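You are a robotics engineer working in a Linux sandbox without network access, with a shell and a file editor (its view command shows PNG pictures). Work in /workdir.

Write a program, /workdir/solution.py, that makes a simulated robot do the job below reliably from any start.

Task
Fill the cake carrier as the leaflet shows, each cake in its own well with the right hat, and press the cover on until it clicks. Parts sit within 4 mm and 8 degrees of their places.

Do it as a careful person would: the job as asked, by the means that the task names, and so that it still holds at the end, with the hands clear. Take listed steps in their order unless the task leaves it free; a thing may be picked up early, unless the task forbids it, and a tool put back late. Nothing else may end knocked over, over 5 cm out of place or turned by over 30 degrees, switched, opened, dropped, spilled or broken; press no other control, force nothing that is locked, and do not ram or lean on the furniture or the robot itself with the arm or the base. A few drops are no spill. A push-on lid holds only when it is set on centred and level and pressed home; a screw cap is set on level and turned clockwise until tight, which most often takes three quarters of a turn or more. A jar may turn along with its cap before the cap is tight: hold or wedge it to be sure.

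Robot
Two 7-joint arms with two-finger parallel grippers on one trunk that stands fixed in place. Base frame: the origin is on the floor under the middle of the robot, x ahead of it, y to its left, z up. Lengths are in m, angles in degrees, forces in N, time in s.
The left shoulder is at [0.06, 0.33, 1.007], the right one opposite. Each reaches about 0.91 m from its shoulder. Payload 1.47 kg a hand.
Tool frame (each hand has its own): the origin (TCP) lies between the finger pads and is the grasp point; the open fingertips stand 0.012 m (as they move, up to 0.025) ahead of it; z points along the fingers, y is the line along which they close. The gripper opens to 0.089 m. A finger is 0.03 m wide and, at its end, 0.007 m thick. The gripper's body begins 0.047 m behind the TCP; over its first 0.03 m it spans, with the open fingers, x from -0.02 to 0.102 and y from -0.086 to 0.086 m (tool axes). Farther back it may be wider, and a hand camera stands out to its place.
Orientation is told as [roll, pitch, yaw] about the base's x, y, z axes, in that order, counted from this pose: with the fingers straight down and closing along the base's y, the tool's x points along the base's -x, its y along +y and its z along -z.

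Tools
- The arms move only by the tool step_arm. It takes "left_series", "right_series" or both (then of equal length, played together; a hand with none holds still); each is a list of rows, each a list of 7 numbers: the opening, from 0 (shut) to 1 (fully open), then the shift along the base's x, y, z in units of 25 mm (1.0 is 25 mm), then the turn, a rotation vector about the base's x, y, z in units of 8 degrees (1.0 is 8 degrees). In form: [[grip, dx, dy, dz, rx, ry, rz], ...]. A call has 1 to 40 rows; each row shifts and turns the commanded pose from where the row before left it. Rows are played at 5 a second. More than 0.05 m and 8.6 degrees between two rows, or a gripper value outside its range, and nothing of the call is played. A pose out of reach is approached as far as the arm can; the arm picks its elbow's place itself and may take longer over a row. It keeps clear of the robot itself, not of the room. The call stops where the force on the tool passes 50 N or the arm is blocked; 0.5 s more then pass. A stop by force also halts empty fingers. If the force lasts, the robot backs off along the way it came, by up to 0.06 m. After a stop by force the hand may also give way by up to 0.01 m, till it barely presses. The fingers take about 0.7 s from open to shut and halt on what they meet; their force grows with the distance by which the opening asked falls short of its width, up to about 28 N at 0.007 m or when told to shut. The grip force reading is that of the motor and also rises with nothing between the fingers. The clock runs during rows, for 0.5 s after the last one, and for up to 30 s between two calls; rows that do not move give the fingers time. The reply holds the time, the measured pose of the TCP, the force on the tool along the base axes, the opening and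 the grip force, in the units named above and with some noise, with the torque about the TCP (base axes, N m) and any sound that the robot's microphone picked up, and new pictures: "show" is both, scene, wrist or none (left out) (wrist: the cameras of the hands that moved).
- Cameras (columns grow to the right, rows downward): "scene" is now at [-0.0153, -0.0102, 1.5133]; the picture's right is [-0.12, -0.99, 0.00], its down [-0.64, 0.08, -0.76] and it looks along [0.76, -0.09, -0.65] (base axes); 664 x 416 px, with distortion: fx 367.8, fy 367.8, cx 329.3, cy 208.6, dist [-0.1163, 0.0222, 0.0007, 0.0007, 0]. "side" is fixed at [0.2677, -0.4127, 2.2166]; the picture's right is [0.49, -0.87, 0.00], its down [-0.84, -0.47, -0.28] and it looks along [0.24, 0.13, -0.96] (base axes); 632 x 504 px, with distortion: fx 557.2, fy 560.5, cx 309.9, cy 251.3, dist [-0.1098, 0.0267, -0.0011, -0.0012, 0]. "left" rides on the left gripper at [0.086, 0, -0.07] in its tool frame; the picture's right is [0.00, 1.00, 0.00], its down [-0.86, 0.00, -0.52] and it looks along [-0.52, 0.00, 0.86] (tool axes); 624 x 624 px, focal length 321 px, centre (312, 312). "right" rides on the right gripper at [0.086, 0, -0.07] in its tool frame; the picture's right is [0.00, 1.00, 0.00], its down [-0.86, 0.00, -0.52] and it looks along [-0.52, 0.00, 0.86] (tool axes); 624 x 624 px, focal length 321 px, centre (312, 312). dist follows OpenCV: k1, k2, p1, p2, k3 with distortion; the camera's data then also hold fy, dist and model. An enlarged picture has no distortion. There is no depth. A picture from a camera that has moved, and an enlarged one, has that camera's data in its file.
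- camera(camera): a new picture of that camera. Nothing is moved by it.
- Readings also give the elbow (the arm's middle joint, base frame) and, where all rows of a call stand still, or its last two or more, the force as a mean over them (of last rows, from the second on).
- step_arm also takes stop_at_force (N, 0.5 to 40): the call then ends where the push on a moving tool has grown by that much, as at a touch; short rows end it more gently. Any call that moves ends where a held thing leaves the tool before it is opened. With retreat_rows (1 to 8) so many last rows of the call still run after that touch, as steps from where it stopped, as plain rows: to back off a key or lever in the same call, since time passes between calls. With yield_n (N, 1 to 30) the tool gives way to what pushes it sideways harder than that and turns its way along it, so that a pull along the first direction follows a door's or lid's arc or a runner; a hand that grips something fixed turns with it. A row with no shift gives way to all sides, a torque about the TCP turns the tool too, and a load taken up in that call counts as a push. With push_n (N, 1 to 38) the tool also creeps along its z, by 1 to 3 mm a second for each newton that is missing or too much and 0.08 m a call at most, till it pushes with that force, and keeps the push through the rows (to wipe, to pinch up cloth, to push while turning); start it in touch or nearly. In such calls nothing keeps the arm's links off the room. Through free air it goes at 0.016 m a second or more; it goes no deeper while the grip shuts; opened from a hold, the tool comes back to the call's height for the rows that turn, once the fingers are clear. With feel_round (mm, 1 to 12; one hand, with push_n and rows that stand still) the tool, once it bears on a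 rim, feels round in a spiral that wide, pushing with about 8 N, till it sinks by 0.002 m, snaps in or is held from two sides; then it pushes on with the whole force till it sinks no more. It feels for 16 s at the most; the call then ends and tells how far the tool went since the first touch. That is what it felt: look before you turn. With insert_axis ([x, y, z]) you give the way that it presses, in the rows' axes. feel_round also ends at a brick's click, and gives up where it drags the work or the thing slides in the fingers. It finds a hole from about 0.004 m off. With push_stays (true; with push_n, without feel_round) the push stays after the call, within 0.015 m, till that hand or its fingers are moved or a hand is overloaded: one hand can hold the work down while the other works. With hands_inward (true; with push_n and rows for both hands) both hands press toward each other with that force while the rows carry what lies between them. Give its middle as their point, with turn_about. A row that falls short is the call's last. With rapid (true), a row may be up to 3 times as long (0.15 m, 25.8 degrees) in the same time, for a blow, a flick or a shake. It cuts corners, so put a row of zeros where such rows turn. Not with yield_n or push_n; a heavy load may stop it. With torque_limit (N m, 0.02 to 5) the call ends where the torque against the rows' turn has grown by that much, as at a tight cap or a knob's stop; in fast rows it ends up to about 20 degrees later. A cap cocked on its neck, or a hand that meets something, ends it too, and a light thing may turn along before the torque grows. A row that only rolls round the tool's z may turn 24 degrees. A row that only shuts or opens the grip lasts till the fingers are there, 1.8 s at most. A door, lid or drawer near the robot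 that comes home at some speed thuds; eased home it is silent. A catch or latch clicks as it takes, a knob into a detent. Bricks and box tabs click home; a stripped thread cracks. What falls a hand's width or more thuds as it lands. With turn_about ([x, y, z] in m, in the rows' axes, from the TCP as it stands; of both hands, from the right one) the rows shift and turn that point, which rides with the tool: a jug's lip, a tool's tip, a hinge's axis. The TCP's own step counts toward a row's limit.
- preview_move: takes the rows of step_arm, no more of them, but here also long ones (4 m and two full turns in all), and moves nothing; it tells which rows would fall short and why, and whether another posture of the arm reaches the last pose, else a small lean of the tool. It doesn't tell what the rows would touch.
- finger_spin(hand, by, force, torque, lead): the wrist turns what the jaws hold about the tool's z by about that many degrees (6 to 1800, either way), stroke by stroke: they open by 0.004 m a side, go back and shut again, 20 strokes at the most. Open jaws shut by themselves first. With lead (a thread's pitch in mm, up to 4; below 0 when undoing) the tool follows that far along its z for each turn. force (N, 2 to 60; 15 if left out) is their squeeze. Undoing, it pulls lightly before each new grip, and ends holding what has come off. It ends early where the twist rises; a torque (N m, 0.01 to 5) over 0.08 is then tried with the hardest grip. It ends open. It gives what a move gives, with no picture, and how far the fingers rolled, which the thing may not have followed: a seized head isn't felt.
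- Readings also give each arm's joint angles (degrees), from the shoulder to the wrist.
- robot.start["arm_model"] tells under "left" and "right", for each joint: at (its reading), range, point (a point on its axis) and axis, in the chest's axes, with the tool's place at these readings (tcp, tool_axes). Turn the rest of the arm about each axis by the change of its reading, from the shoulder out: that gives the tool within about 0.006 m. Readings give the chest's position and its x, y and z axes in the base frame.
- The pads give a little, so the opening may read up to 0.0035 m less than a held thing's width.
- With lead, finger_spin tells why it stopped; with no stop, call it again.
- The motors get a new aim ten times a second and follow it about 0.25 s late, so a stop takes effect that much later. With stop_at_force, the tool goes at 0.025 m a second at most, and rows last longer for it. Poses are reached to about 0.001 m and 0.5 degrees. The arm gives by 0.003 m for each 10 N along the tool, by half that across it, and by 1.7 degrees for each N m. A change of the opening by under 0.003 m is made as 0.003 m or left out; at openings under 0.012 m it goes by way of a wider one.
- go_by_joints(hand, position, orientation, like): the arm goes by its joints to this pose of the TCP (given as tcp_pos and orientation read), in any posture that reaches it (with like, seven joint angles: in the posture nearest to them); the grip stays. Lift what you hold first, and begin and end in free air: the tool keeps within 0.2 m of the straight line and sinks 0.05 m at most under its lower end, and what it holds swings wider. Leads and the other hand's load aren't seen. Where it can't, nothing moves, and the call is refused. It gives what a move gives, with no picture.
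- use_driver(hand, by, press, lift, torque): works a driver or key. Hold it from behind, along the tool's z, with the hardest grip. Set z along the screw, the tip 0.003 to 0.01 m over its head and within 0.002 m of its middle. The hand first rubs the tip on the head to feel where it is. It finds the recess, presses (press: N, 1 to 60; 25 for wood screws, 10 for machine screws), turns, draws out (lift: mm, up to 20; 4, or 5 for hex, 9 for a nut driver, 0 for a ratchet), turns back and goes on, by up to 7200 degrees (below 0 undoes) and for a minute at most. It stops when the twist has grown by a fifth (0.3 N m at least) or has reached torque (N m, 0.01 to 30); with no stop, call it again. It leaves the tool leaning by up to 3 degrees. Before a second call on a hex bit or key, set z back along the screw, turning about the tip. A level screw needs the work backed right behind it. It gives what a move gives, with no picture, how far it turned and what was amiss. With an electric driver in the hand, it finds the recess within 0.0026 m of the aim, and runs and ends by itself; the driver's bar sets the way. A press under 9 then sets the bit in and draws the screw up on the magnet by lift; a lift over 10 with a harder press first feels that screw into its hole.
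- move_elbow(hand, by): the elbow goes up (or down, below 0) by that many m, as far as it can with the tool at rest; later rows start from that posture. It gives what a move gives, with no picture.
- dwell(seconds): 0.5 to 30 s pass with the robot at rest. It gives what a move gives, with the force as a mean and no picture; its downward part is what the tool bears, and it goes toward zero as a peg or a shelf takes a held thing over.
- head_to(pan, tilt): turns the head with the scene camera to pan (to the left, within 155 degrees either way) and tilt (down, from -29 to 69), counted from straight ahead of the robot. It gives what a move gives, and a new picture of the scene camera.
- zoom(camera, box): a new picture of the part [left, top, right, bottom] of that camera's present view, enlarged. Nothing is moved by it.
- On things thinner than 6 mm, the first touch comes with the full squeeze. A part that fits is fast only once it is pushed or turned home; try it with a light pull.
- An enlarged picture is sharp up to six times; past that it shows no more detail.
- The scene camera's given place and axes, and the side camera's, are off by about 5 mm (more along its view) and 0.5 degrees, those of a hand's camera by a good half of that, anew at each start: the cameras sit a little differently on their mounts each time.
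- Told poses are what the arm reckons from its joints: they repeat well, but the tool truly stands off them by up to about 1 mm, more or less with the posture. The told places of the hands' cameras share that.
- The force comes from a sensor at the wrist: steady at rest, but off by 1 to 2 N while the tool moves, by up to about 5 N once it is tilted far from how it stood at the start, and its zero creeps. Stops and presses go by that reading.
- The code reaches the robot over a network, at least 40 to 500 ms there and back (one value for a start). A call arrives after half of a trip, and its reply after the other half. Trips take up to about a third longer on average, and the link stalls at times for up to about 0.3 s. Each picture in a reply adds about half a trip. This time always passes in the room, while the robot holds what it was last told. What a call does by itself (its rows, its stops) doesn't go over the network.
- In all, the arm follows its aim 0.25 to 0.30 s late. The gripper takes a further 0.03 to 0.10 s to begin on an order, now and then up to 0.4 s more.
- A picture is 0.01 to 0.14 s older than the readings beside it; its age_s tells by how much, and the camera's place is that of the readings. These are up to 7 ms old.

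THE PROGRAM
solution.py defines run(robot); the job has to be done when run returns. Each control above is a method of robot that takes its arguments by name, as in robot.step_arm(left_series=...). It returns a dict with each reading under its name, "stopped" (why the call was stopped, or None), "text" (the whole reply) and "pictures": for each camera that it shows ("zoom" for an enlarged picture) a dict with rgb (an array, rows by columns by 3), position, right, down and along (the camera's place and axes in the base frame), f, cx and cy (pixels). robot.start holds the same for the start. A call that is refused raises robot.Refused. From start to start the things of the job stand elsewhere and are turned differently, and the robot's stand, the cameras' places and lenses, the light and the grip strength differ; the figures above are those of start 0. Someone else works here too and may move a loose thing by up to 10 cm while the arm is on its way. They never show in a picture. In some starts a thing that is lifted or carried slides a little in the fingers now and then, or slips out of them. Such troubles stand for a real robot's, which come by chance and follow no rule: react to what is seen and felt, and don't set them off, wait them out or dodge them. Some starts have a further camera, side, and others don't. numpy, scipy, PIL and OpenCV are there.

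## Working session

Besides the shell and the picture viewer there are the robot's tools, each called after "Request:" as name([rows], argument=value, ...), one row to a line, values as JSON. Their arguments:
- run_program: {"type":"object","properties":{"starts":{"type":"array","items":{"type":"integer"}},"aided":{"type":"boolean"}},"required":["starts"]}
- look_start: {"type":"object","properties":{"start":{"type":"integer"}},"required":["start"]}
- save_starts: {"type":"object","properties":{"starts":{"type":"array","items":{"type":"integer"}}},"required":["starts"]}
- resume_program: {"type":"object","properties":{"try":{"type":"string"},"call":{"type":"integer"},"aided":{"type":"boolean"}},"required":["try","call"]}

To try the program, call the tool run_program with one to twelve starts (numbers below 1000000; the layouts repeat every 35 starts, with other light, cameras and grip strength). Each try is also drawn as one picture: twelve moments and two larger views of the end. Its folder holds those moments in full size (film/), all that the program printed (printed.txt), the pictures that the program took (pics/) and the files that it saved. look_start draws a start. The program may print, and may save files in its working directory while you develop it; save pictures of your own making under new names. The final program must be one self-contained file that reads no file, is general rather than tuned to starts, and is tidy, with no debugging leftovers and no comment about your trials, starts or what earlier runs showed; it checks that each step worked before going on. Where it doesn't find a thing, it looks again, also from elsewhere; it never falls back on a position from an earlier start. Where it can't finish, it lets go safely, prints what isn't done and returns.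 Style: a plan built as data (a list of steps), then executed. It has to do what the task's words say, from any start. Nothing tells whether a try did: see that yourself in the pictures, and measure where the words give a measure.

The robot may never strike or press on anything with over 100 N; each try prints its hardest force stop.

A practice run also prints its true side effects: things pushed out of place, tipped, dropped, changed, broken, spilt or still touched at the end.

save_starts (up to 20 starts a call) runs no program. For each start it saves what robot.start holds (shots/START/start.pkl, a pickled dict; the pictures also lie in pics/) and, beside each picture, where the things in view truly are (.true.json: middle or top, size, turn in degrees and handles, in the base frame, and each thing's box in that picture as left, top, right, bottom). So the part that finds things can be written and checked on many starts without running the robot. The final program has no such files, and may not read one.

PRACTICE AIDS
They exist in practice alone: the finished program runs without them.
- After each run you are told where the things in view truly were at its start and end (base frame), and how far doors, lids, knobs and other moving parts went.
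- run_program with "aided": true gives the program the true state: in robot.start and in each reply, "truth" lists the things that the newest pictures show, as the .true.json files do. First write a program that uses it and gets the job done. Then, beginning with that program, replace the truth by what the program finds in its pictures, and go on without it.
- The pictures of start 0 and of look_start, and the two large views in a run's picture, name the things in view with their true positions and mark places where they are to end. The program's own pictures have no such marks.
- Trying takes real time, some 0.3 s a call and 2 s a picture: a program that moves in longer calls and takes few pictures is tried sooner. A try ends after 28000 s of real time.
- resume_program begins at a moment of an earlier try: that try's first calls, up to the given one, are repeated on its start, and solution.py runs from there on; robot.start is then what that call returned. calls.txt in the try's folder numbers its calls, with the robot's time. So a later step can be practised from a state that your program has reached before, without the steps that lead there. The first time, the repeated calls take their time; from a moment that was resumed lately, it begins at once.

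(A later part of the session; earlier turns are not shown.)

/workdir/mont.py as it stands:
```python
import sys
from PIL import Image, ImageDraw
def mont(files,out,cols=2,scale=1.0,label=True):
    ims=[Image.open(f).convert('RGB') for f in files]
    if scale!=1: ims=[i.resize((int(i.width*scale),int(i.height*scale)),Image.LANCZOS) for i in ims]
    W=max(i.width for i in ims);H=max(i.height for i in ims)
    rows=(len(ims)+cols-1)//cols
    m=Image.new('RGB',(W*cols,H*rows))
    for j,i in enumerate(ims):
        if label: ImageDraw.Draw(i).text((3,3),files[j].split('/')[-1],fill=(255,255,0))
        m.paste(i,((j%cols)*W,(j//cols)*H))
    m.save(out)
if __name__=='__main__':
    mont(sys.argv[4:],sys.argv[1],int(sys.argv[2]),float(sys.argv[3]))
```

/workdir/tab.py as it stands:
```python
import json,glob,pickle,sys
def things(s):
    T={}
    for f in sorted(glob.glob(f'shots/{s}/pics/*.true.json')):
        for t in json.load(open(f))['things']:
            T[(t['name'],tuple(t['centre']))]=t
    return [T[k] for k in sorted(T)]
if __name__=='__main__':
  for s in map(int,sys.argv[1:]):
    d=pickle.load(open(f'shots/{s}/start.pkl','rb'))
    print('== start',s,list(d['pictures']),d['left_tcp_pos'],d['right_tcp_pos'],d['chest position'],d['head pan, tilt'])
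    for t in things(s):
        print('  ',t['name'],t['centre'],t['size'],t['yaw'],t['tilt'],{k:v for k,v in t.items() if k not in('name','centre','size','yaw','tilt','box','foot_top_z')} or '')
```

```bash
cd /workdir && awk -F'[][ ]' '$2>=180 && $2<=200' runs/024_start6/log.txt | cut -c1-230; echo ......; awk -F'[][ ]' '$2>=350 && $2<=425' runs/024_start6/log.txt | grep -v -e guesses -e found | cut -c1-230
```

```text
[180 343s]   ! step_arm stopped in row 22 (left hand): the force on the tool changed by as much as was asked; the commanded pose now l [] [[-0.4, 0.8, 1.2], [0.1, -0.5, 0.2]]
[180 343s]   lower short 2.6 xy [ 0.7 -0.1] ang 0.5 F [-0.4  0.8  1.2] w 0.0449
[184 348s]   sees True chocolate cake q0.77 at [ 0.672 -0.105  0.768] tilt 1 err [0.3 0.3 1. ] ttilt 0
[186 350s]   sees True cover q0.75 at [ 0.647 -0.47   0.811] tilt 0 err [ 0.4  0.6 -0.1] ttilt 0 dyaw 0.1
[186 350s] DO red velvet cake
[186 350s]   transfer red velvet cake [0.503 0.213 0.768] 1.1 left lean 10 w0.045 cost 0.3 tool-tilt 10 
[190 356s]   sees True red velvet cake q0.93 at [0.504 0.212 0.768] tilt 1 err [-0.2 -0.2  0.9] ttilt 0
[193 365s]   lower short 0.1 xy [0.1 0.3] ang 0.5 F [-0.6  0.3  0.1] w 0.0663
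[194 367s]   ! step_arm stopped in row 3 (left hand): the held thing left the tool; the commanded pose is now the measured one [] [[-0.3, 0.5, 0.4], [0.6, -0.2, 0.2]]
[195 369s]   ! step_arm stopped in row 4 (left hand): the held thing left the tool; the commanded pose is now the measured one [] [[-0.6, 0.4, 0.3], [0.9, -0.6, 0.1]]
[197 372s]   NOT HOLDING 0.0432 0.0
[197 372s] PRINT the red velvet cake slipped out of the fingers
[197 372s] LET GO
[198 374s]   NOT HOLDING 0.0432 0.0
[199 376s]   NOT HOLDING 0.0432 0.0
......
[352 660s]   lower short 1.0 xy [0.3 0. ] ang 0.1 F [0.3 0.2 0.5] w 0.0244
[356 664s]   sees True green hat q0.96 at [ 0.667 -0.182  0.809] tilt 0 err [-0.8 -0.9  3. ] ttilt 0
[361 673s]   sees True cover q0.78 at [ 0.648 -0.471  0.811] tilt 0 err [ 0.5  0.5 -0.1] ttilt 0 dyaw 0.1
[361 673s] DO blue hat
[361 673s]   transfer blue hat [ 0.796 -0.385  0.753] inf NONE 
[361 673s]   transfer blue hat [ 0.509 -0.379  0.77 ] 2.3 right lean 60 w0.024 cost 1.7 tool-tilt 60 
[361 673s]   transfer blue hat [ 0.509 -0.379  0.77 ] 2.3 right lean 60 w0.024 cost 1.7 tool-tilt 60 
[365 679s]   sees True blue hat q0.92 at [ 0.508 -0.379  0.781] tilt 0 err [-0.5 -0.7  0.8] ttilt 0
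[368 689s]   lower short -0.7 xy [-0.1 -0. ] ang 0.4 F [-0.1  0.   0.4] w 0.0383
[369 691s]   MOVED pick block [0.491, -0.451, 0.752] [0.472, -0.444, 0.752]
[370 694s]   MOVED pick block [0.472, -0.444, 0.752] [0.462, -0.425, 0.752]
[370 694s]   ! step_arm stopped in row 8 (right hand): the held thing left the tool; the commanded pose is now the measured one [] [[-1.3, 0.6, 0.0], [0.3, 0.3, 0.6]]
[372 696s]   NOT HOLDING 0.0175 0.0
[372 696s] PRINT the blue hat slipped out of the fingers
[372 696s] LET GO
[373 698s]   NOT HOLDING 0.0175 0.0
[374 699s]   NOT HOLDING 0.0175 0.2
[378 708s] SURVEY
[387 722s] REVIEW
[390 727s]   sees True base q0.98 at [ 0.626 -0.178  0.751] tilt 0 err [ 0.1 -0.8  0. ] ttilt 0 dyaw 0.4
[390 727s]   sees True insert q1.00 at [ 0.627 -0.178  0.765] tilt 0 err [ 0.7 -0.9 -0. ] ttilt 0 dyaw 0.3
[390 727s]   sees True lemon cake q0.98 at [ 0.661 -0.257  0.766] tilt 1 err [ 1.2 -1.4 -0.8] ttilt 0
[390 727s]   sees True red velvet cake q0.99 at [ 0.668 -0.182  0.767] tilt 0 err [ 0.8 -0.5 -0. ] ttilt 0
[390 727s]   sees True chocolate cake q0.95 at [ 0.581 -0.251  0.767] tilt 0 err [-0.1 -1.2 -0.1] ttilt 0
[390 727s]   sees True chocolate cake q0.97 at [ 0.674 -0.104  0.767] tilt 0 err [ 0.7  0.5 -0.1] ttilt 0
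[390 727s]   sees True red velvet cake q0.93 at [ 0.588 -0.175  0.765] tilt 0 err [-0.1  0.2 -1.7] ttilt 0
[390 727s]   sees True lemon cake q1.00 at [ 0.594 -0.097  0.767] tilt 0 err [0.9 0.5 0.3] ttilt 0
[390 727s]   sees True pink hat q0.90 at [ 0.673 -0.106  0.807] tilt 1 err [ 0.5 -0.5  0.5] ttilt 0
[390 727s]   sees True green hat q0.91 at [ 0.667 -0.182  0.809] tilt 0 err [-0.7 -0.7  2.5] ttilt 0
[393 732s]   closer blue hat [ 0.796 -0.385  0.753] ['blue hat q0.88 at [ 0.787 -0.38   0.751] tilt 103 err [ 0.6 -0.5 -0.4] ttilt 104', 'blue hat q0.28 at [ 0.78  -0.386  0.748] tilt 118 err [-5.5 -5.8 -3.2] ttilt 104']
[396 736s]   closer blue hat [ 0.515 -0.371  0.775] ['blue hat q0.94 at [ 0.514 -0.372  0.781] tilt 0 err [ 0.4 -0.4  0.3] ttilt 0', 'blue hat q0.27 at [ 0.507 -0.371  0.748] tilt 119 err [ -7.1   0.8 -33.4] ttilt 0']
[401 747s]   closer green hat [ 0.387 -0.422  0.753] ['green hat q0.90 at [ 0.395 -0.412  0.751] tilt 102 err [ 0.6  0.6 -0.3] ttilt 104', 'green hat q0.30 at [ 0.402 -0.414  0.747] tilt 119 err [ 8.2 -1.3 -3.6] ttilt 104']
[406 756s]   closer pink hat [ 0.833 -0.5    0.753] ['pink hat q0.88 at [ 0.829 -0.491  0.751] tilt 103 err [-0.1 -0.8  0.6] ttilt 103', 'pink hat q0.29 at [ 0.821 -0.492  0.749] tilt 114 err [-8.5 -1.6 -1.5] ttilt 103']
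[406 756s] DO blue hat
[406 756s]   transfer blue hat [ 0.796 -0.385  0.753] inf NONE 
[406 756s]   transfer blue hat [ 0.514 -0.372  0.77 ] 2.7 right lean 60 w0.024 cost 1.8 tool-tilt 60 
[406 756s]   transfer blue hat [ 0.514 -0.372  0.77 ] 2.7 right lean 60 w0.024 cost 1.8 tool-tilt 60 
[412 767s]   sees True blue hat q0.93 at [ 0.514 -0.372  0.782] tilt 0 err [ 0.  -0.1  1. ] ttilt 0
[415 776s]   lower short -0.5 xy [-0.2  0.3] ang 0.1 F [0.2 0.4 0.5] w 0.038
[416 778s]   MOVED pick block [0.462, -0.425, 0.752] [0.457, -0.419, 0.752]
[417 780s]   MOVED pick block [0.457, -0.419, 0.752] [0.47, -0.416, 0.801]
[418 782s]   MOVED pick block [0.47, -0.416, 0.801] [0.452, -0.394, 0.752]
[418 782s]   ! go_by_joints stopped (right hand): the held thing left the tool; the commanded pose is now the measured one ['heard: thud'] [[-1.2, 1.1, -1.4], [-1.0, 0.2, -0.7]]
[418 782s] PRINT the right arm stopped: stopped (right hand): the held thing left the tool; the commanded pose is now the measured one
[418 782s] LET GO
[419 783s]   NOT HOLDING 0.0175 0.1
[420 785s]   NOT HOLDING 0.0175 0.1
[424 792s] SURVEY
```

```bash
cd /workdir && sed -n '408,424p' runs/024_start6/calls.txt | cut -c1-330; ls runs/024_start6; cat runs/024_start6/printed.txt | cut -c1-250
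```

```text
408 761.6 s go_by_joints
409 763.8 s go_by_joints
410 765.2 s go_by_joints
411 767.0 s step_arm
412 767.2 s zoom
413 768.4 s step_arm
414 771.4 s step_arm
415 776.4 s step_arm
416 777.9 s step_arm
417 780.3 s step_arm
418 781.5 s go_by_joints
419 783.1 s step_arm
420 784.6 s step_arm
421 786.2 s step_arm
422 787.2 s step_arm
423 790.0 s go_by_joints
424 791.7 s step_arm
calls.txt
film
film.png
log.txt
pics
printed.txt
solution.py
st
v
[197 372s] the red velvet cake slipped out of the fingers
[372 696s] the blue hat slipped out of the fingers
[418 782s] the right arm stopped: stopped (right hand): the held thing left the tool; the commanded pose is now the measured one
[461 857s] no green hat is to be seen
[502 925s] no green hat is to be seen
[503 927s] Not in place: blue hat, blue hat, green hat, pink hat, cover
calls 503 sim 927s real 1111s cpu 68s
```

```bash
cd /workdir && ls runs/024_start6/v | awk -F_ '$1>=355 && $1<=460' | grep jpg | tr '\n' ' '; python mont.py /tmp/m.png 3 0.6 runs/024_start6/v/0365*.jpg runs/024_start6/v/0396*.jpg runs/024_start6/v/0412*.jpg; python tab.py 6; grep -n "MOVED" runs/02[014]*/log.txt | cut -c1-150
```

```text
0356_sees_green_hat.jpg 0361_sees_cover.jpg 0365_sees_blue_hat.jpg 0390_sees_base.jpg 0390_sees_chocolate_cake.jpg 0390_sees_green_hat.jpg 0390_sees_insert.jpg 0390_sees_lemon_cake.jpg 0390_sees_pink_hat.jpg 0390_sees_red_velvet_cake.jpg 0393_closer_blue_hat.jpg 0396_closer_blue_hat.jpg 0401_closer_green_hat.jpg 0406_closer_pink_hat.jpg 0412_sees_blue_hat.jpg 0436_sees_base.jpg 0436_sees_chocolate_cake.jpg 0436_sees_green_hat.jpg 0436_sees_insert.jpg 0436_sees_lemon_cake.jpg 0436_sees_pink_hat.jpg 0436_sees_red_velvet_cake.jpg 0439_closer_blue_hat.jpg 0442_closer_blue_hat.jpg 0445_closer_green_hat.jpg 0450_closer_green_hat.jpg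 0453_closer_green_hat.jpg 0458_closer_green_hat.jpg == start 6 ['scene', 'right', 'left', 'side'] [0.3843, 0.0744, 1.0632] [0.4795, -0.3659, 0.99] [0.0001, 0.0001, 1.007] [-19.6, 50.5]
   blue hat pick [0.509, -0.379, 0.78] [0.025, 0.025, 0.064] -171.0 0 
   blue hat pick [0.786, -0.38, 0.751] [0.025, 0.025, 0.064] 60.0 104 
   chocolate bite cake [0.596, 0.04, 0.767] [0.051, 0.051, 0.046] -95.0 0 
   chocolate bite cake [0.611, 0.215, 0.767] [0.051, 0.051, 0.046] -95.0 0 
   clear carrier cover [0.647, -0.471, 0.811] [0.246, 0.174, 0.142] -97.0 0 
   green hat pick [0.418, -0.421, 0.751] [0.025, 0.025, 0.064] -44.0 104 
   green hat pick [0.445, -0.615, 0.757] [0.025, 0.025, 0.064] 158.0 71 
   lemon bite cake [0.522, 0.135, 0.767] [0.051, 0.051, 0.046] -95.0 0 
   lemon bite cake [0.604, 0.128, 0.767] [0.051, 0.051, 0.046] -95.0 0 
   pick block [0.491, -0.451, 0.752] [0.28, 0.05, 0.024] -101.0 0 
   pink hat pick [0.639, -0.701, 0.75] [0.025, 0.025, 0.064] 155.0 103 
   pink hat pick [0.717, -0.277, 0.758] [0.025, 0.025, 0.064] 107.0 64 
   red velvet bite cake [0.487, -0.035, 0.763] [0.051, 0.051, 0.046] 102.0 0 
   red velvet bite cake [0.504, 0.212, 0.767] [0.051, 0.051, 0.046] -120.0 0 
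   teal carrier base [0.625, -0.177, 0.751] [0.252, 0.18, 0.022] -95.0 0 
   white six well insert [0.737, 0.141, 0.761] [0.228, 0.156, 0.042] -93.0 0 
runs/024_start11/log.txt:226:[478 873s]   MOVED clear carrier cover [0.769, -0.419, 0.811] [0.769, -0.419, 0.89]
runs/024_start11/log.txt:227:[479 874s]   MOVED clear carrier cover [0.769, -0.419, 0.89] [0.74, -0.303, 0.89]
runs/024_start11/log.txt:229:[483 880s]   MOVED clear carrier cover [0.741, -0.304, 0.89] [0.741, -0.304, 0.839]
runs/024_start11/log.txt:230:[484 885s]   MOVED clear carrier cover [0.741, -0.304, 0.839] [0.741, -0.304, 0.811]
runs/024_start11/log.txt:236:[495 907s]   MOVED clear carrier cover [0.74, -0.304, 0.811] [0.74, -0.304, 0.89]
runs/024_start11/log.txt:237:[496 910s]   MOVED clear carrier cover [0.74, -0.304, 0.89] [0.704, -0.133, 1.011]
runs/024_start11/log.txt:238:[497 911s]   MOVED clear carrier cover [0.704, -0.133, 1.011] [0.715, -0.021, 0.929]
runs/024_start11/log.txt:241:[503 919s]   MOVED clear carrier cover [0.714, -0.019, 0.929] [0.714, -0.019, 0.844]
runs/024_start11/log.txt:242:[504 924s]   MOVED clear carrier cover [0.714, -0.019, 0.844] [0.715, -0.02, 0.816]
runs/024_start12/log.txt:40:[32 63s]   MOVED clear carrier cover [0.822, -0.358, 0.811] [0.886, -0.349, 0.811]
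runs/024_start12/log.txt:41:[33 63s]   MOVED clear carrier cover [0.886, -0.349, 0.811] [0.914, -0.345, 0.811]
runs/024_start13/log.txt:255:[508 942s]   MOVED clear carrier cover [0.612, -0.476, 0.811] [0.612, -0.476, 0.891]
runs/024_start13/log.txt:256:[509 945s]   MOVED clear carrier cover [0.612, -0.476, 0.891] [0.611, -0.27, 1.003]
runs/024_start13/log.txt:257:[510 947s]   MOVED clear carrier cover [0.611, -0.27, 1.003] [0.61, -0.167, 0.93]
runs/024_start13/log.txt:260:[516 956s]   MOVED clear carrier cover [0.609, -0.169, 0.929] [0.61, -0.169, 0.845]
runs/024_start13/log.txt:261:[517 961s]   MOVED clear carrier cover [0.61, -0.169, 0.845] [0.61, -0.169, 0.816]
runs/024_start14/log.txt:221:[449 755s]   MOVED clear carrier cover [0.89, -0.379, 0.811] [0.89, -0.378, 0.891]
runs/024_start14/log.txt:222:[450 758s]   MOVED clear carrier cover [0.89, -0.378, 0.891] [0.845, -0.345, 1.216]
runs/024_start14/log.txt:223:[451 761s]   MOVED clear carrier cover [0.845, -0.345, 1.216] [0.703, -0.047, 0.93]
runs/024_start14/log.txt:226:[457 769s]   MOVED clear carrier cover [0.703, -0.045, 0.93] [0.703, -0.045, 0.845]
runs/024_start14/log.txt:227:[458 774s]   MOVED clear carrier cover [0.703, -0.045, 0.845] [0.702, -0.045, 0.817]
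runs/024_start15/log.txt:234:[509 925s]   MOVED clear carrier cover [0.773, -0.53, 0.811] [0.773, -0.53, 0.89]
runs/024_start15/log.txt:235:[510 927s]   MOVED clear carrier cover [0.773, -0.53, 0.89] [0.699, -0.262, 1.015]
runs/024_start15/log.txt:236:[511 929s]   MOVED clear carrier cover [0.699, -0.262, 1.015] [0.652, -0.135, 0.923]
runs/024_start15/log.txt:239:[516 932s]   MOVED clear carrier cover [0.652, -0.135, 0.924] [0.652, -0.134, 0.93]
runs/024_start15/log.txt:240:[517 937s]   MOVED clear carrier cover [0.652, -0.134, 0.93] [0.652, -0.134, 0.845]
runs/024_start15/log.txt:241:[518 942s]   MOVED clear carrier cover [0.652, -0.134, 0.845] [0.652, -0.135, 0.817]
runs/024_start16/log.txt:259:[493 887s]   MOVED clear carrier cover [0.734, -0.456, 0.811] [0.734, -0.456, 0.891]
runs/024_start16/log.txt:260:[494 890s]   MOVED clear carrier cover [0.734, -0.456, 0.891] [0.676, -0.233, 1.012]
runs/024_start16/log.txt:261:[495 892s]   MOVED clear carrier cover [0.676, -0.233, 1.012] [0.63, -0.12, 0.931]
runs/024_start16/log.txt:264:[501 900s]   MOVED clear carrier cover [0.63, -0.119, 0.93] [0.629, -0.12, 0.845]
runs/024_start16/log.txt:265:[502 905s]   MOVED clear carrier cover [0.629, -0.12, 0.845] [0.629, -0.12, 0.816]
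runs/024_start17/log.txt:181:[387 627s]   MOVED pick block [0.6, -0.471, 0.752] [0.592, -0.473, 0.752]
runs/024_start17/log.txt:182:[388 629s]   MOVED pick block [0.592, -0.473, 0.752] [0.577, -0.487, 0.752]
runs/024_start17/log.txt:221:[419 679s]   MOVED pick block [0.577, -0.487, 0.752] [0.585, -0.484, 0.752]
runs/024_start17/log.txt:222:[420 681s]   MOVED pick block [0.585, -0.484, 0.752] [0.584, -0.495, 0.794]
runs/024_start17/log.txt:223:[421 682s]   MOVED pick block [0.584, -0.495, 0.794] [0.577, -0.497, 0.752]
runs/024_start17/log.txt:261:[450 730s]   MOVED pick block [0.577, -0.497, 0.752] [0.583, -0.494, 0.752]
runs/024_start17/log.txt:262:[451 732s]   MOVED pick block [0.583, -0.494, 0.752] [0.602, -0.498, 0.794]
runs/024_start17/log.txt:263:[452 734s]   MOVED pick block [0.602, -0.498, 0.794] [0.58, -0.21, 0.78]
runs/024_start18/log.txt:264:[528 1072s]   MOVED clear carrier cover [0.649, -0.239, 0.811] [0.649, -0.239, 0.891]
runs/024_start18/log.txt:265:[529 1074s]   MOVED clear carrier cover [0.649, -0.239, 0.891] [0.566, -0.058, 1.005]
runs/024_start18/log.txt:266:[530 1076s]   MOVED clear carrier cover [0.566, -0.058, 1.005] [0.53, 0.039, 0.93]
runs/024_start18/log.txt:269:[536 1085s]   MOVED clear carrier cover [0.53, 0.039, 0.93] [0.529, 0.039, 0.845]
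runs/024_start18/log.txt:270:[537 1090s]   MOVED clear carrier cover [0.529, 0.039, 0.845] [0.53, 0.04, 0.817]
runs/024_start19/log.txt:292:[504 854s]   MOVED clear carrier cover [0.711, -0.423, 0.811] [0.711, -0.423, 0.886]
runs/024_start19/log.txt:293:[505 857s]   MOVED clear carrier cover [0.711, -0.423, 0.886] [0.68, -0.197, 1.005]
runs/024_start19/log.txt:294:[506 859s]   MOVED clear carrier cover [0.68, -0.197, 1.005] [0.688, -0.078, 0.925]
runs/024_start19/log.txt:297:[512 866s]   MOVED clear carrier cover [0.688, -0.079, 0.93] [0.687, -0.079, 0.845]
runs/024_start19/log.txt:298:[513 871s]   MOVED clear carrier cover [0.687, -0.079, 0.845] [0.687, -0.08, 0.816]
runs/024_start5/log.txt:252:[479 956s]   MOVED clear carrier cover [0.838, -0.447, 0.811] [0.838, -0.447, 0.89]
runs/024_start5/log.txt:253:[480 957s]   MOVED clear carrier cover [0.838, -0.447, 0.89] [0.803, -0.387, 0.891]
runs/024_start5/log.txt:255:[484 963s]   MOVED clear carrier cover [0.801, -0.386, 0.89] [0.801, -0.387, 0.84]
runs/024_start5/log.txt:256:[485 968s]   MOVED clear carrier cover [0.801, -0.387, 0.84] [0.801, -0.387, 0.811]
runs/024_start5/log.txt:262:[496 992s]   MOVED clear carrier cover [0.801, -0.387, 0.811] [0.802, -0.387, 0.892]
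runs/024_start5/log.txt:263:[497 994s]   MOVED clear carrier cover [0.802, -0.387, 0.892] [0.747, -0.175, 1.023]
runs/024_start5/log.txt:264:[498 996s]   MOVED clear carrier cover [0.747, -0.175, 1.023] [0.725, -0.09, 0.93]
runs/024_start5/log.txt:267:[504 1006s]   MOVED clear carrier cover [0.724, -0.091, 0.93] [0.724, -0.091, 0.845]
runs/024_start5/log.txt:268:[505 1011s]   MOVED clear carrier cover [0.724, -0.091, 0.845] [0.725, -0.09, 0.817]
runs/024_start6/log.txt:205:[369 691s]   MOVED pick block [0.491, -0.451, 0.752] [0.472, -0.444, 0.752]
runs/024_start6/log.txt:206:[370 694s]   MOVED pick block [0.472, -0.444, 0.752] [0.462, -0.425, 0.752]
runs/024_start6/log.txt:252:[416 778s]   MOVED pick block [0.462, -0.425, 0.752] [0.457, -0.419, 0.752]
runs/024_start6/log.txt:253:[417 780s]   MOVED pick block [0.457, -0.419, 0.752] [0.47, -0.416, 0.801]
runs/024_start6/log.txt:254:[418 782s]   MOVED pick block [0.47, -0.416, 0.801] [0.452, -0.394, 0.752]
runs/024_start8/log.txt:373:[583 1132s]   MOVED clear carrier cover [0.852, -0.466, 0.811] [0.851, -0.466, 0.89]
runs/024_start8/log.txt:374:[584 1134s]   MOVED clear carrier cover [0.851, -0.466, 0.89] [0.783, -0.358, 1.28]
runs/024_start8/log.txt:375:[585 1136s]   MOVED clear carrier cover [0.783, -0.358, 1.28] [0.601, -0.163, 0.929]
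runs/024_start8/log.txt:378:[591 1144s]   MOVED clear carrier cover [0.599, -0.163, 0.929] [0.599, -0.163, 0.844]
runs/024_start8/log.txt:379:[592 1149s]   MOVED clear carrier cover [0.599, -0.163, 0.844] [0.599, -0.162, 0.816]
```

View /workdir/runs/024_start6/film.png

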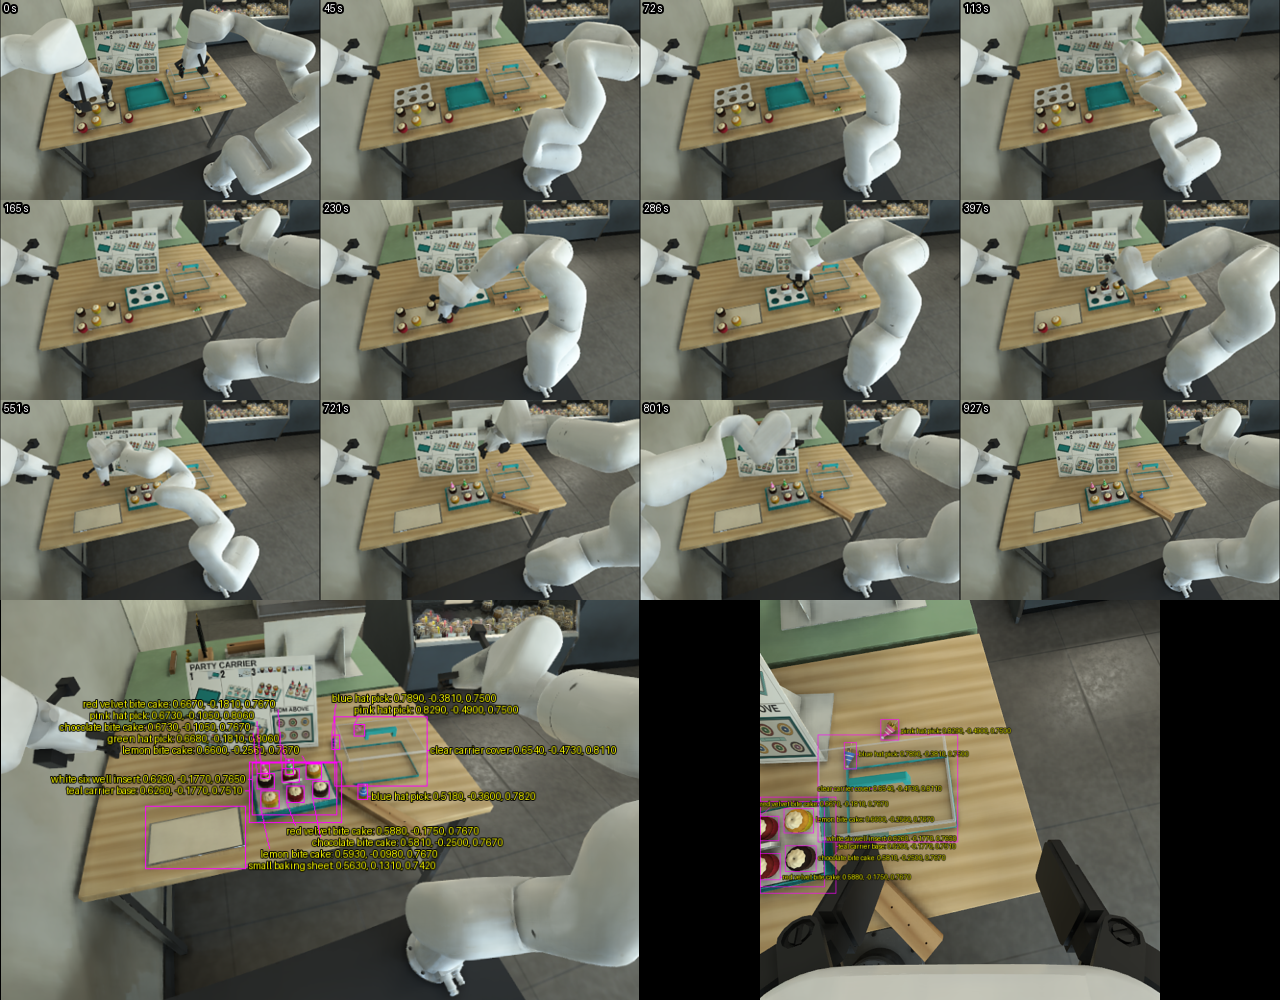

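```bash
cd /workdir && for s in $(seq 0 19); do echo -n "s$s: "; python tab.py $s | grep -e "hat pick" -e "pick block" | awk '{print $1, $(NF-7),$(NF-6),$(NF-5), $(NF-1), $NF}' | awk '$NF<30' | tr '\n' ';'; echo; done; awk -F'[][ ]' '$2>=380 && $2<=391' runs/024_start17/log.txt | cut -c1-220;  awk -F'[][ ]' '$2>=412 && $2<=422' runs/024_start17/log.txt | grep -v -e guesses -e found| cut -c1-220; awk -F'[][ ]' '$2>=443 && $2<=460' runs/024_start17/log.txt | grep -v -e guesses -e found| cut -c1-220
```

```text
s0: pick [0.596, -0.377, 0.752] -87.0 0;
s1: 
s2: pick [0.439, -0.464, 0.752] -95.0 0;
s3: pick [0.507, -0.367, 0.752] -91.0 0;
s4: 
s5: pick [0.564, -0.387, 0.752] -94.0 0;
s6: blue [0.509, -0.379, 0.78] -171.0 0;pick [0.491, -0.451, 0.752] -101.0 0;
s7: pick [0.604, -0.273, 0.752] -84.0 0;
s8: pick [0.484, -0.445, 0.752] -93.0 0;
s9: 
s10: 
s11: pick [0.58, -0.323, 0.752] -90.0 0;
s12: 
s13: 
s14: 
s15: 
s16: 
s17: blue [0.599, -0.446, 0.78] 1.0 0;pink [0.615, -0.588, 0.78] 163.0 0;
s18: 
s19: 
[383 617s]   sees True pink hat q0.94 at [ 0.615 -0.588  0.779] tilt 0 err [-0.5  0.1 -0.8] ttilt 0
[386 625s]   lower short 0.1 xy [-0.6 -0.3] ang 0.1 F [-0.9  0.4 -0.3] w 0.028
[387 627s]   MOVED pick block [0.6, -0.471, 0.752] [0.592, -0.473, 0.752]
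[388 629s]   MOVED pick block [0.592, -0.473, 0.752] [0.577, -0.487, 0.752]
[388 629s]   ! step_arm stopped in row 8 (right hand): the held thing left the tool; the commanded pose is now the measured one [] [[-0.4, 0.1, 0.0], [-0.9, 0.1, -0.8]]
[390 631s]   NOT HOLDING 0.0072 0.0
[390 631s] PRINT the pink hat slipped out of the fingers
[390 631s] LET GO
[391 632s]   NOT HOLDING 0.0072 0.2
[415 668s]   sees True pink hat q0.96 at [ 0.622 -0.597  0.78 ] tilt 1 err [-0.1  0.4 -0.5] ttilt 1
[418 677s]   lower short 1.1 xy [0.3 0.9] ang 0.4 F [-0.8 -0.2 -0.5] w 0.038
[419 679s]   MOVED pick block [0.577, -0.487, 0.752] [0.585, -0.484, 0.752]
[420 681s]   MOVED pick block [0.585, -0.484, 0.752] [0.584, -0.495, 0.794]
[421 682s]   MOVED pick block [0.584, -0.495, 0.794] [0.577, -0.497, 0.752]
[421 682s]   ! go_by_joints stopped (right hand): the held thing left the tool; the commanded pose is now the measured one ['heard: thud'] [[-1.2, -1.8, 0.8], [1.2, 8.5, -0.3]]
[421 682s] PRINT the right arm stopped: stopped (right hand): the held thing left the tool; the commanded pose is now the measured one
[421 682s] LET GO
[422 684s]   NOT HOLDING 0.018 0.0
[446 720s]   sees True pink hat q0.95 at [ 0.626 -0.605  0.78 ] tilt 0 err [-0.   0.5 -0.7] ttilt 0
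[449 728s]   lower short 0.0 xy [-0.  -0.8] ang 0.2 F [-1.   0.4 -0.8] w 0.0384
[450 730s]   MOVED pick block [0.577, -0.497, 0.752] [0.583, -0.494, 0.752]
[451 732s]   MOVED pick block [0.583, -0.494, 0.752] [0.602, -0.498, 0.794]
[452 734s]   MOVED pick block [0.602, -0.498, 0.794] [0.58, -0.21, 0.78]
[452 734s]   ! go_by_joints stopped (right hand): the held thing left the tool; the commanded pose is now the measured one [] [[-0.5, 0.4, 0.0], [-1.2, 0.0, -1.1]]
[452 734s] PRINT the right arm stopped: stopped (right hand): the held thing left the tool; the commanded pose is now the measured one
[452 734s] LET GO
[453 734s]   ! step_arm stopped in row 1 (right hand): the held thing left the tool; the commanded pose is now the measured one [] [[-0.6, 0.4, 0.0], [-1.2, 0.0, -0.9]]
[453 734s]   NOT HOLDING 0.0172 0.1
[454 736s]   NOT HOLDING 0.0172 0.0
[458 743s] SURVEY
```

View /tmp/m.png

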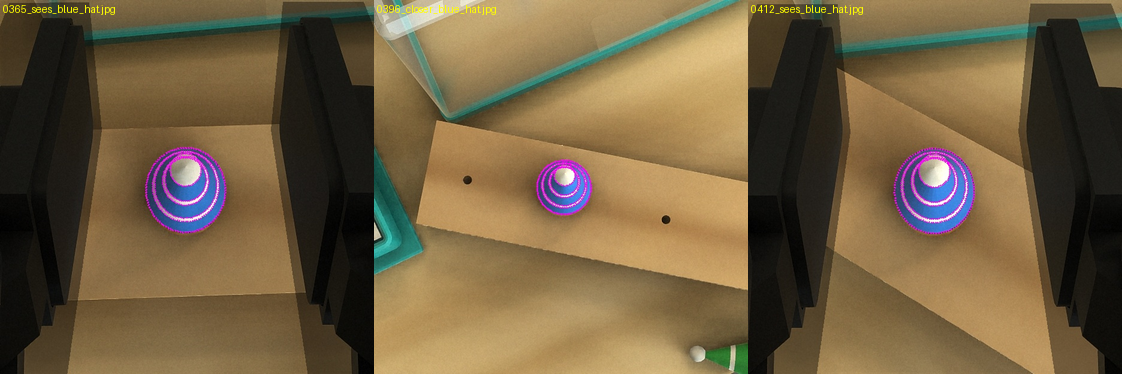

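```bash
cd /workdir; awk -F'[][ ]' '$2>=24 && $2<=60' runs/024_start12/log.txt | grep -v -e guesses | cut -c1-200; sed -n '28,52p' runs/024_start12/calls.txt | tr '\n' ';'; python tab.py 12
```

```text
[26 49s]   closer green hat [ 0.529 -0.182  0.753] ['green hat q0.91 at [ 0.519 -0.174  0.751] tilt 103 err [ 0.3 -0.8  0.6] ttilt 103', 'green hat q0.27 at [ 0.514 -0.165  0.748] tilt 119 err [-5.   
[30 56s]   closer green hat [0.883 0.071 0.753] ['green hat q0.88 at [0.887 0.083 0.746] tilt 102 err [ 1.9  0.2 -4. ] ttilt 103', 'green hat q0.30 at [0.895 0.091 0.745] tilt 129 err [10.3  8.  -4.8]
[30 56s]   found green hat q0.91 at [ 0.519 -0.174  0.751] tilt 103 err [ 0.3 -0.8  0.6] ttilt 103
[30 56s]   found green hat q0.88 at [0.887 0.083 0.746] tilt 102 err [ 1.9  0.2 -4. ] ttilt 103
[32 63s]   MOVED clear carrier cover [0.822, -0.358, 0.811] [0.886, -0.349, 0.811]
[33 63s]   MOVED clear carrier cover [0.886, -0.349, 0.811] [0.914, -0.345, 0.811]
[34 63s]   closer blue hat [ 0.84  -0.126  0.753] ['blue hat q0.90 at [ 0.83  -0.13   0.751] tilt 103 err [ 1.1 -1.5  0.6] ttilt 103', 'blue hat q0.25 at [ 0.821 -0.138  0.752] tilt 91 err [ -8.2 -10.
[37 67s]   closer blue hat [0.526 0.073 0.753] ['blue hat q0.85 at [0.525 0.085 0.75 ] tilt 104 err [ 0.8 -0.4 -0.5] ttilt 104', 'blue hat q0.30 at [0.52  0.097 0.746] tilt 127 err [-3.8 11.9 -5.2] tt
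[37 67s]   found blue hat q0.90 at [ 0.83  -0.13   0.751] tilt 103 err [ 1.1 -1.5  0.6] ttilt 103
[37 67s]   found blue hat q0.85 at [0.525 0.085 0.75 ] tilt 104 err [ 0.8 -0.4 -0.5] ttilt 104
[37 67s] DO insert
[37 67s]   transfer insert [0.764 0.344 0.748] 0.3 left lean 10 w0.06 cost 0.1 tool-tilt 10 
[42 74s]   sees True insert q0.89 at [0.764 0.345 0.761] tilt 0 err [ 1.5 -0.3 -0.3] ttilt 0 dyaw -0.1
[45 83s]   lower short 0.7 xy [0.3 0.1] ang 0.2 F [-0.2  0.1 -0.1] w 0.0799
[48 89s]   ! go_by_joints stopped (left hand): the held thing left the tool; the commanded pose is now the measured one [] [[-1.2, -3.5, 0.1], [-0.8, 0.8, -0.6]]
[48 89s] PRINT the left arm stopped: stopped (left hand): the held thing left the tool; the commanded pose is now the measured one
[48 89s] LET GO
[49 90s]   NOT HOLDING 0.0 20.5
[50 91s]   NOT HOLDING 0.0 21.0
[54 98s] SURVEY
28 54.7 s go_by_joints;29 56.3 s step_arm;30 56.5 s zoom;31 60.8 s go_by_joints;32 62.6 s go_by_joints;33 63.4 s step_arm;34 63.5 s zoom;35 66.2 s go_by_joints;36 67.0 s step_arm;37 67.1 s zoom;38 69.7 s go_by_joints;39 71.1 s step_arm;40 73.2 s go_by_joints;41 74.1 s step_arm;42 74.2 s zoom;43 75.2 s step_arm;44 78.0 s step_arm;45 83.0 s step_arm;46 84.7 s step_arm;47 86.9 s step_arm;48 88.6 s go_by_joints;49 90.0 s step_arm;50 91.4 s step_arm;51 93.2 s step_arm;52 94.1 s step_arm;== start 12 ['scene', 'right', 'left', 'side'] [0.4493, 0.2884, 0.9834] [0.4932, -0.1088, 1.0085] [0.0, 0.0, 1.0069] [10.6, 51.0]
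   blue hat pick [0.524, 0.085, 0.751] [0.025, 0.025, 0.064] -2.0 104 
   blue hat pick [0.829, -0.128, 0.75] [0.025, 0.025, 0.064] 119.0 103 
   chocolate bite cake [0.601, 0.418, 0.767] [0.051, 0.051, 0.046] 16.0 0 
   chocolate bite cake [0.631, 0.183, 0.767] [0.051, 0.051, 0.046] -107.0 0 
   clear carrier cover [0.822, -0.358, 0.811] [0.246, 0.174, 0.142] 116.0 0 
   green hat pick [0.519, -0.173, 0.75] [0.025, 0.025, 0.064] -169.0 103 
   green hat pick [0.885, 0.083, 0.75] [0.025, 0.025, 0.064] -69.0 103 
   lemon bite cake [0.475, 0.261, 0.765] [0.051, 0.051, 0.046] -5.0 7 
   lemon bite cake [0.6, 0.287, 0.767] [0.051, 0.051, 0.046] -83.0 0 
   pink hat pick [0.496, -0.008, 0.75] [0.025, 0.025, 0.064] 63.0 104 
   pink hat pick [0.571, -0.129, 0.751] [0.025, 0.025, 0.064] -101.0 104 
   red velvet bite cake [0.484, 0.355, 0.767] [0.051, 0.051, 0.046] -11.0 0 
   red velvet bite cake [0.508, 0.181, 0.767] [0.051, 0.051, 0.046] -15.0 0 
   small baking sheet [0.559, 0.282, 0.742] [0.27, 0.145, 0.004] -83.0 0 
   teal carrier base [0.689, 0.001, 0.751] [0.252, 0.18, 0.022] -83.0 0 
   white six well insert [0.762, 0.345, 0.761] [0.228, 0.156, 0.042] -91.0 0 
```

View /workdir/runs/024_start12/film.png

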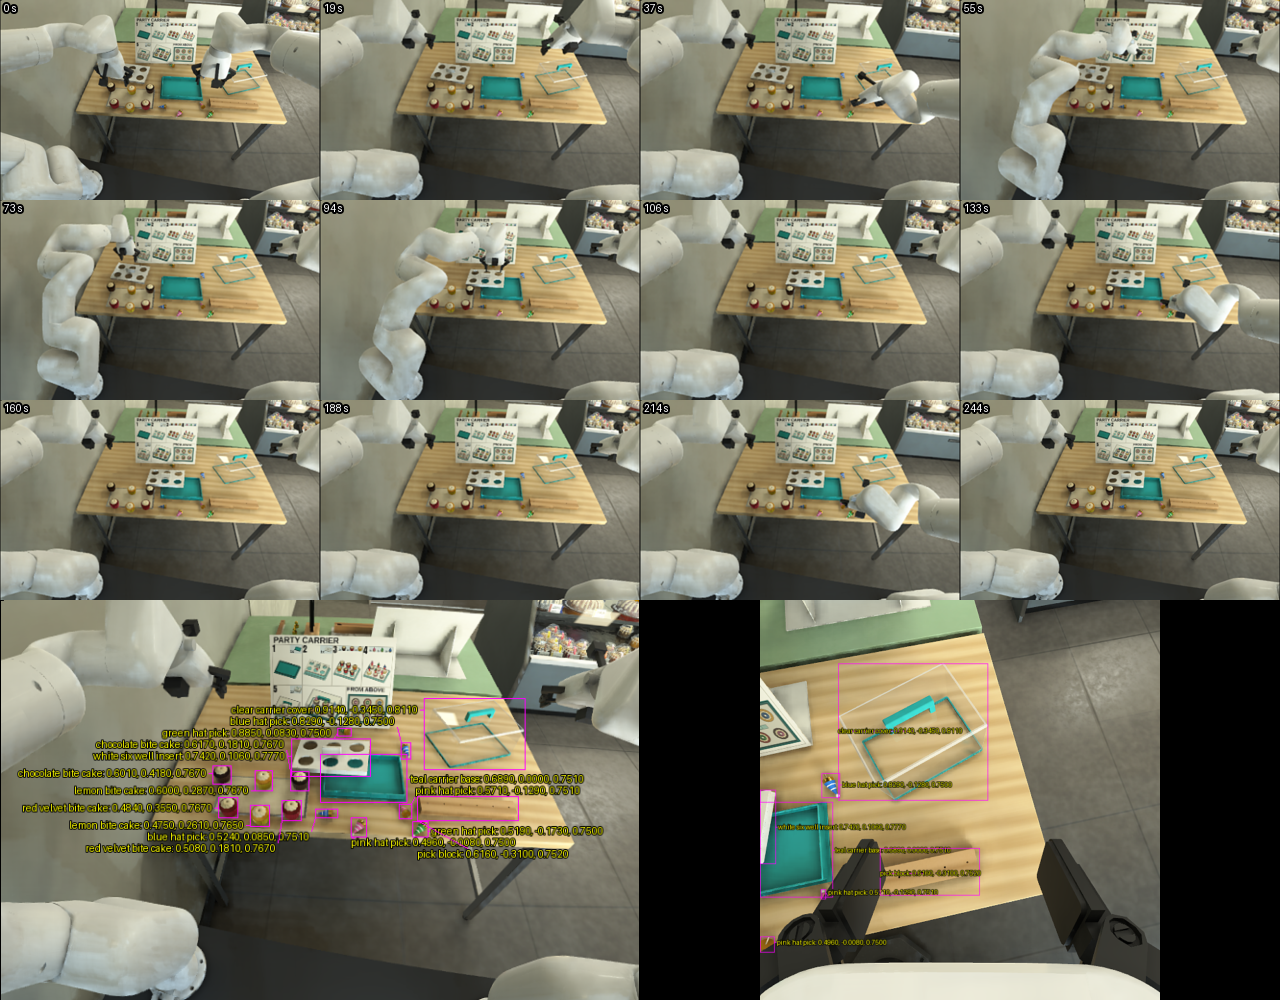

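```bash
cd /workdir && grep -c "left the tool" runs/02[0-4]*/log.txt | tr '\n' ' '; echo; for s in 18 19; do n=$(grep -m1 "PRINT.*slipped" runs/024_start$s/log.txt | awk -F'[][ ]' '{print $2}'); awk -F'[][ ]' -v n=$n '$2>=n-12 && $2<=n' runs/024_start$s/log.txt | cut -c1-190;  awk -F'[][ ]' -v n=$n '$2>n && $2<=n+45' runs/024_start$s/log.txt | grep found | grep -e cake -e "green hat" | cut -c1-150; echo ----; done; awk -F'[][ ]' '$2>=405 && $2<=446' runs/024_start19/log.txt | grep -v -e guesses -e found -e "force on the tool changed"| cut -c1-210
```

```text
runs/020_start0/log.txt:0 runs/020_start1/log.txt:0 runs/020_start2/log.txt:1 runs/020_start3/log.txt:4 runs/020_start4/log.txt:0 runs/020_start8/log.txt:0 runs/021_start10/log.txt:0 runs/021_start11/log.txt:0 runs/021_start2/log.txt:0 runs/021_start5/log.txt:0 runs/021_start6/log.txt:0 runs/021_start7/log.txt:0 runs/021_start8/log.txt:0 runs/021_start9/log.txt:0 runs/024_start11/log.txt:0 runs/024_start12/log.txt:2 runs/024_start13/log.txt:0 runs/024_start14/log.txt:0 runs/024_start15/log.txt:0 runs/024_start16/log.txt:0 runs/024_start17/log.txt:6 runs/024_start18/log.txt:1 runs/024_start19/log.txt:1 runs/024_start5/log.txt:0 runs/024_start6/log.txt:6 runs/024_start8/log.txt:0 
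[160 319s]   sees True cover q0.64 at [ 0.651 -0.239  0.811] tilt 0 err [ 2.3  0.4 -0. ] ttilt 0 dyaw -0.4
[160 319s] DO red velvet cake
[160 319s]   transfer red velvet cake [0.306 0.472 0.768] 1.4 left lean 10 w0.045 cost 1.2 tool-tilt 11 
[165 327s]   sees True red velvet cake q0.93 at [0.307 0.472 0.767] tilt 1 err [-0.3 -0.2  0.3] ttilt 0
[168 337s]   lower short 0.0 xy [ 0.1 -0.2] ang 0.2 F [-0.1  0.2 -0.1] w 0.0662
[170 341s]   ! step_arm stopped in row 8 (left hand): the held thing left the tool; the commanded pose is now the measured one [] [[-0.1, 0.3, -0.2], [-0.9, -0.4, -1.0]]
[172 344s]   NOT HOLDING 0.0443 0.1
[172 344s] PRINT the red velvet cake slipped out of the fingers
[172 344s] LET GO
[194 383s]   found red velvet cake q0.79 at [0.282 0.504 0.768] tilt 78 err [-0.4  2.6  4.6] ttilt 81
[194 383s]   found lemon cake q1.00 at [0.322 0.346 0.767] tilt 1 err [-0.2  0.3 -0. ] ttilt 0
[207 406s]   found green hat q0.86 at [ 0.496 -0.254  0.753] tilt 90 err [ 1.2 -0.   0.5] ttilt 91
[207 406s]   found green hat q0.95 at [ 0.34  -0.422  0.758] tilt 63 err [ 0.6 -0.6  0.5] ttilt 63
----
[337 572s]   sees True green hat q0.86 at [ 0.869 -0.159  0.751] tilt 103 err [-0.5  1.6 -0.4] ttilt 104
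[340 581s]   lower short 0.4 xy [-0.   0.1] ang 0.3 F [0.2 0.1 0.4] w 0.0375
[346 590s]   hold True green hat q0.95 at [ 0.514 -0.083  0.829] tilt 103 err [-0.   0.7 -0.8] ttilt 104 shift [-0.5  0.   1.2] [-0.2  0.6  0.1] w 0.0235 14.9
[348 593s]   ! step_arm stopped in row 9 (right hand): the held thing left the tool; the commanded pose is now the measured one [] [[1.0, -1.1, 0.1], [0.2, 0.2, 0.4]]
[348 593s]   lower short 36.0 xy [-0.1  0.5] ang 0.4 F [0.2 0.2 0.4] w 0.0181
[349 594s]   NOT HOLDING 0.0181 0.1
[349 594s] PRINT the green hat slipped out of the fingers
[349 594s] LET GO
[371 628s]   found green hat q0.88 at [ 0.514 -0.085  0.751] tilt 103 err [-0.6  0.9  0.5] ttilt 103
----
[407 687s]   sees True pink hat q0.94 at [ 0.571 -0.594  0.751] tilt 103 err [0.2 0.1 0.6] ttilt 103
[410 696s]   lower short -0.2 xy [ 0.  -0.1] ang 0.1 F [ 0.2 -0.1  0.5] w 0.0383
[416 703s]   hold True pink hat q0.99 at [ 0.513 -0.163  0.83 ] tilt 108 err [0.2 1.4 0.8] ttilt 107 shift [0.7 0.  0.2] [ 0.  -4.7  0.1] w 0.0235 16.1
[419 712s]   lower short 1.1 xy [-0.1  0.2] ang 0.3 F [0.2 0.  0.7] w 0.0235
[421 716s]   transfer pink hat [ 0.513 -0.174  0.753] 0.9 right lean 66 w0.024 cost 0.5 tool-tilt 37 
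[426 721s]   sees True pink hat q0.93 at [ 0.514 -0.163  0.751] tilt 103 err [0.6 0.9 0.6] ttilt 103
[429 730s]   lower short 0.1 xy [-0.2 -0.3] ang 0.3 F [0.1 0.1 0.3] w 0.0389
[436 740s]   hold True pink hat q0.60 at [ 0.652 -0.155  0.889] tilt 7 err [-0.5  1.1  0.4] ttilt 6 shift [-1.2 -0.   3.8] [-0.1 -6.7  0.1] w 0.0235 14.3
[438 742s]   sees True chocolate cake q0.78 at [ 0.65  -0.156  0.767] tilt 0 err [0.1 1.1 0.1] ttilt 0
[438 742s] PRINT the pink hat does not go into its place
[438 742s] LET GO
[443 748s]   hold True pink hat q0.60 at [ 0.514 -0.163  0.83 ] tilt 103 err [-0.3 -0.1  0.5] ttilt 103 shift [-0.1 -0.   0.2] [ 0.   0.4 -0.4] w 0.0235 13.8
[446 758s]   lower short 0.2 xy [0.  0.1] ang 0.4 F [-0.3 -0.1  1.6] w 0.0235
```

```bash
cd /workdir && cat runs/024_start8/printed.txt | cut -c1-330; for n in $(grep "PRINT" runs/024_start8/log.txt | head -3| awk -F'[][ ]' '{print $2}'); do awk -F'[][ ]' -v n=$n '$2>=n-14 && $2<=n' runs/024_start8/log.txt | grep -v -e guesses -e found -e closer | cut -c1-200; echo ---; done
```

```text
[351 664s] the right arm refused a move: it found no way there; nothing moved
[421 804s] the grip on the pink hat missed
[456 876s] the grip on the pink hat missed
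[599 1163s] The carrier is filled and its cover has clicked home.
calls 599 sim 1163s real 1384s cpu 82s
[340 646s]   sees True green hat q0.94 at [ 0.616 -0.129  0.808] tilt 0 err [ 0.7 -2.6  2.1] ttilt 0
[345 652s]   sees True cover q0.70 at [ 0.852 -0.466  0.811] tilt 0 err [-0.2 -1.4 -0.1] ttilt 0 dyaw -0.3
[345 652s] DO green hat
[345 652s]   transfer green hat [ 0.422 -0.402  0.753] 3.5 right lean 66 w0.024 cost 3.1 tool-tilt 37 
[351 664s] LET GO
---
[407 775s]   sees True cover q0.62 at [ 0.851 -0.467  0.811] tilt 0 err [-0.9 -1.6  0.2] ttilt 0 dyaw -0.3
[407 775s] DO pink hat
[407 775s]   transfer pink hat [ 0.449 -0.367  0.753] 6.1 right lean 92 w0.003 cost 3.6 tool-tilt 11 via [ 0.465 -0.028  0.754]
[407 775s]   route eased left 1 0.008
[407 775s]   route eased left 1 0.004
[414 788s]   sees True pink hat q0.73 at [ 0.452 -0.378  0.751] tilt 103 err [ 0.3 -0.9  0.6] ttilt 103
[417 797s]   ! step_arm stopped in row 21 (right hand): the force on the tool changed by as much as was asked; the commanded pose now  [] [[-1.1, -1.1, -1.1], [0.1, 0.3, 0.4]]
[417 797s]   lower short 2.5 xy [0.6 0.2] ang 0.2 F [0.1 0.3 0.4] w 0.0121
[419 800s]   NOT HOLDING 0.0 21.7
[421 804s] PRINT the grip on the pink hat missed
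[421 804s] LET GO
---
[445 852s] DO pink hat
[445 852s]   transfer pink hat [ 0.45  -0.367  0.753] 6.2 right lean 92 w0.003 cost 3.6 tool-tilt 11 via [ 0.465 -0.028  0.754]
[447 858s]   POSTURE OFF right [-16.  -4.   9. 140.  14.  48.  62.] [ 12.   0. -12.   0.  -1.  -0.   1.]
[449 859s]   sees True pink hat q0.71 at [ 0.453 -0.378  0.751] tilt 103 err [ 0.5 -0.6  0.6] ttilt 103
[452 869s]   ! step_arm stopped in row 22 (right hand): the force on the tool changed by as much as was asked; the commanded pose now  [] [[-0.6, -0.6, -1.5], [0.0, 0.2, 0.7]]
[452 869s]   lower short 2.3 xy [ 0.3 -0.2] ang 0.1 F [0.  0.2 0.7] w 0.0117
[454 872s]   NOT HOLDING 0.0 22.6
[456 876s] PRINT the grip on the pink hat missed
[456 876s] LET GO
---
```

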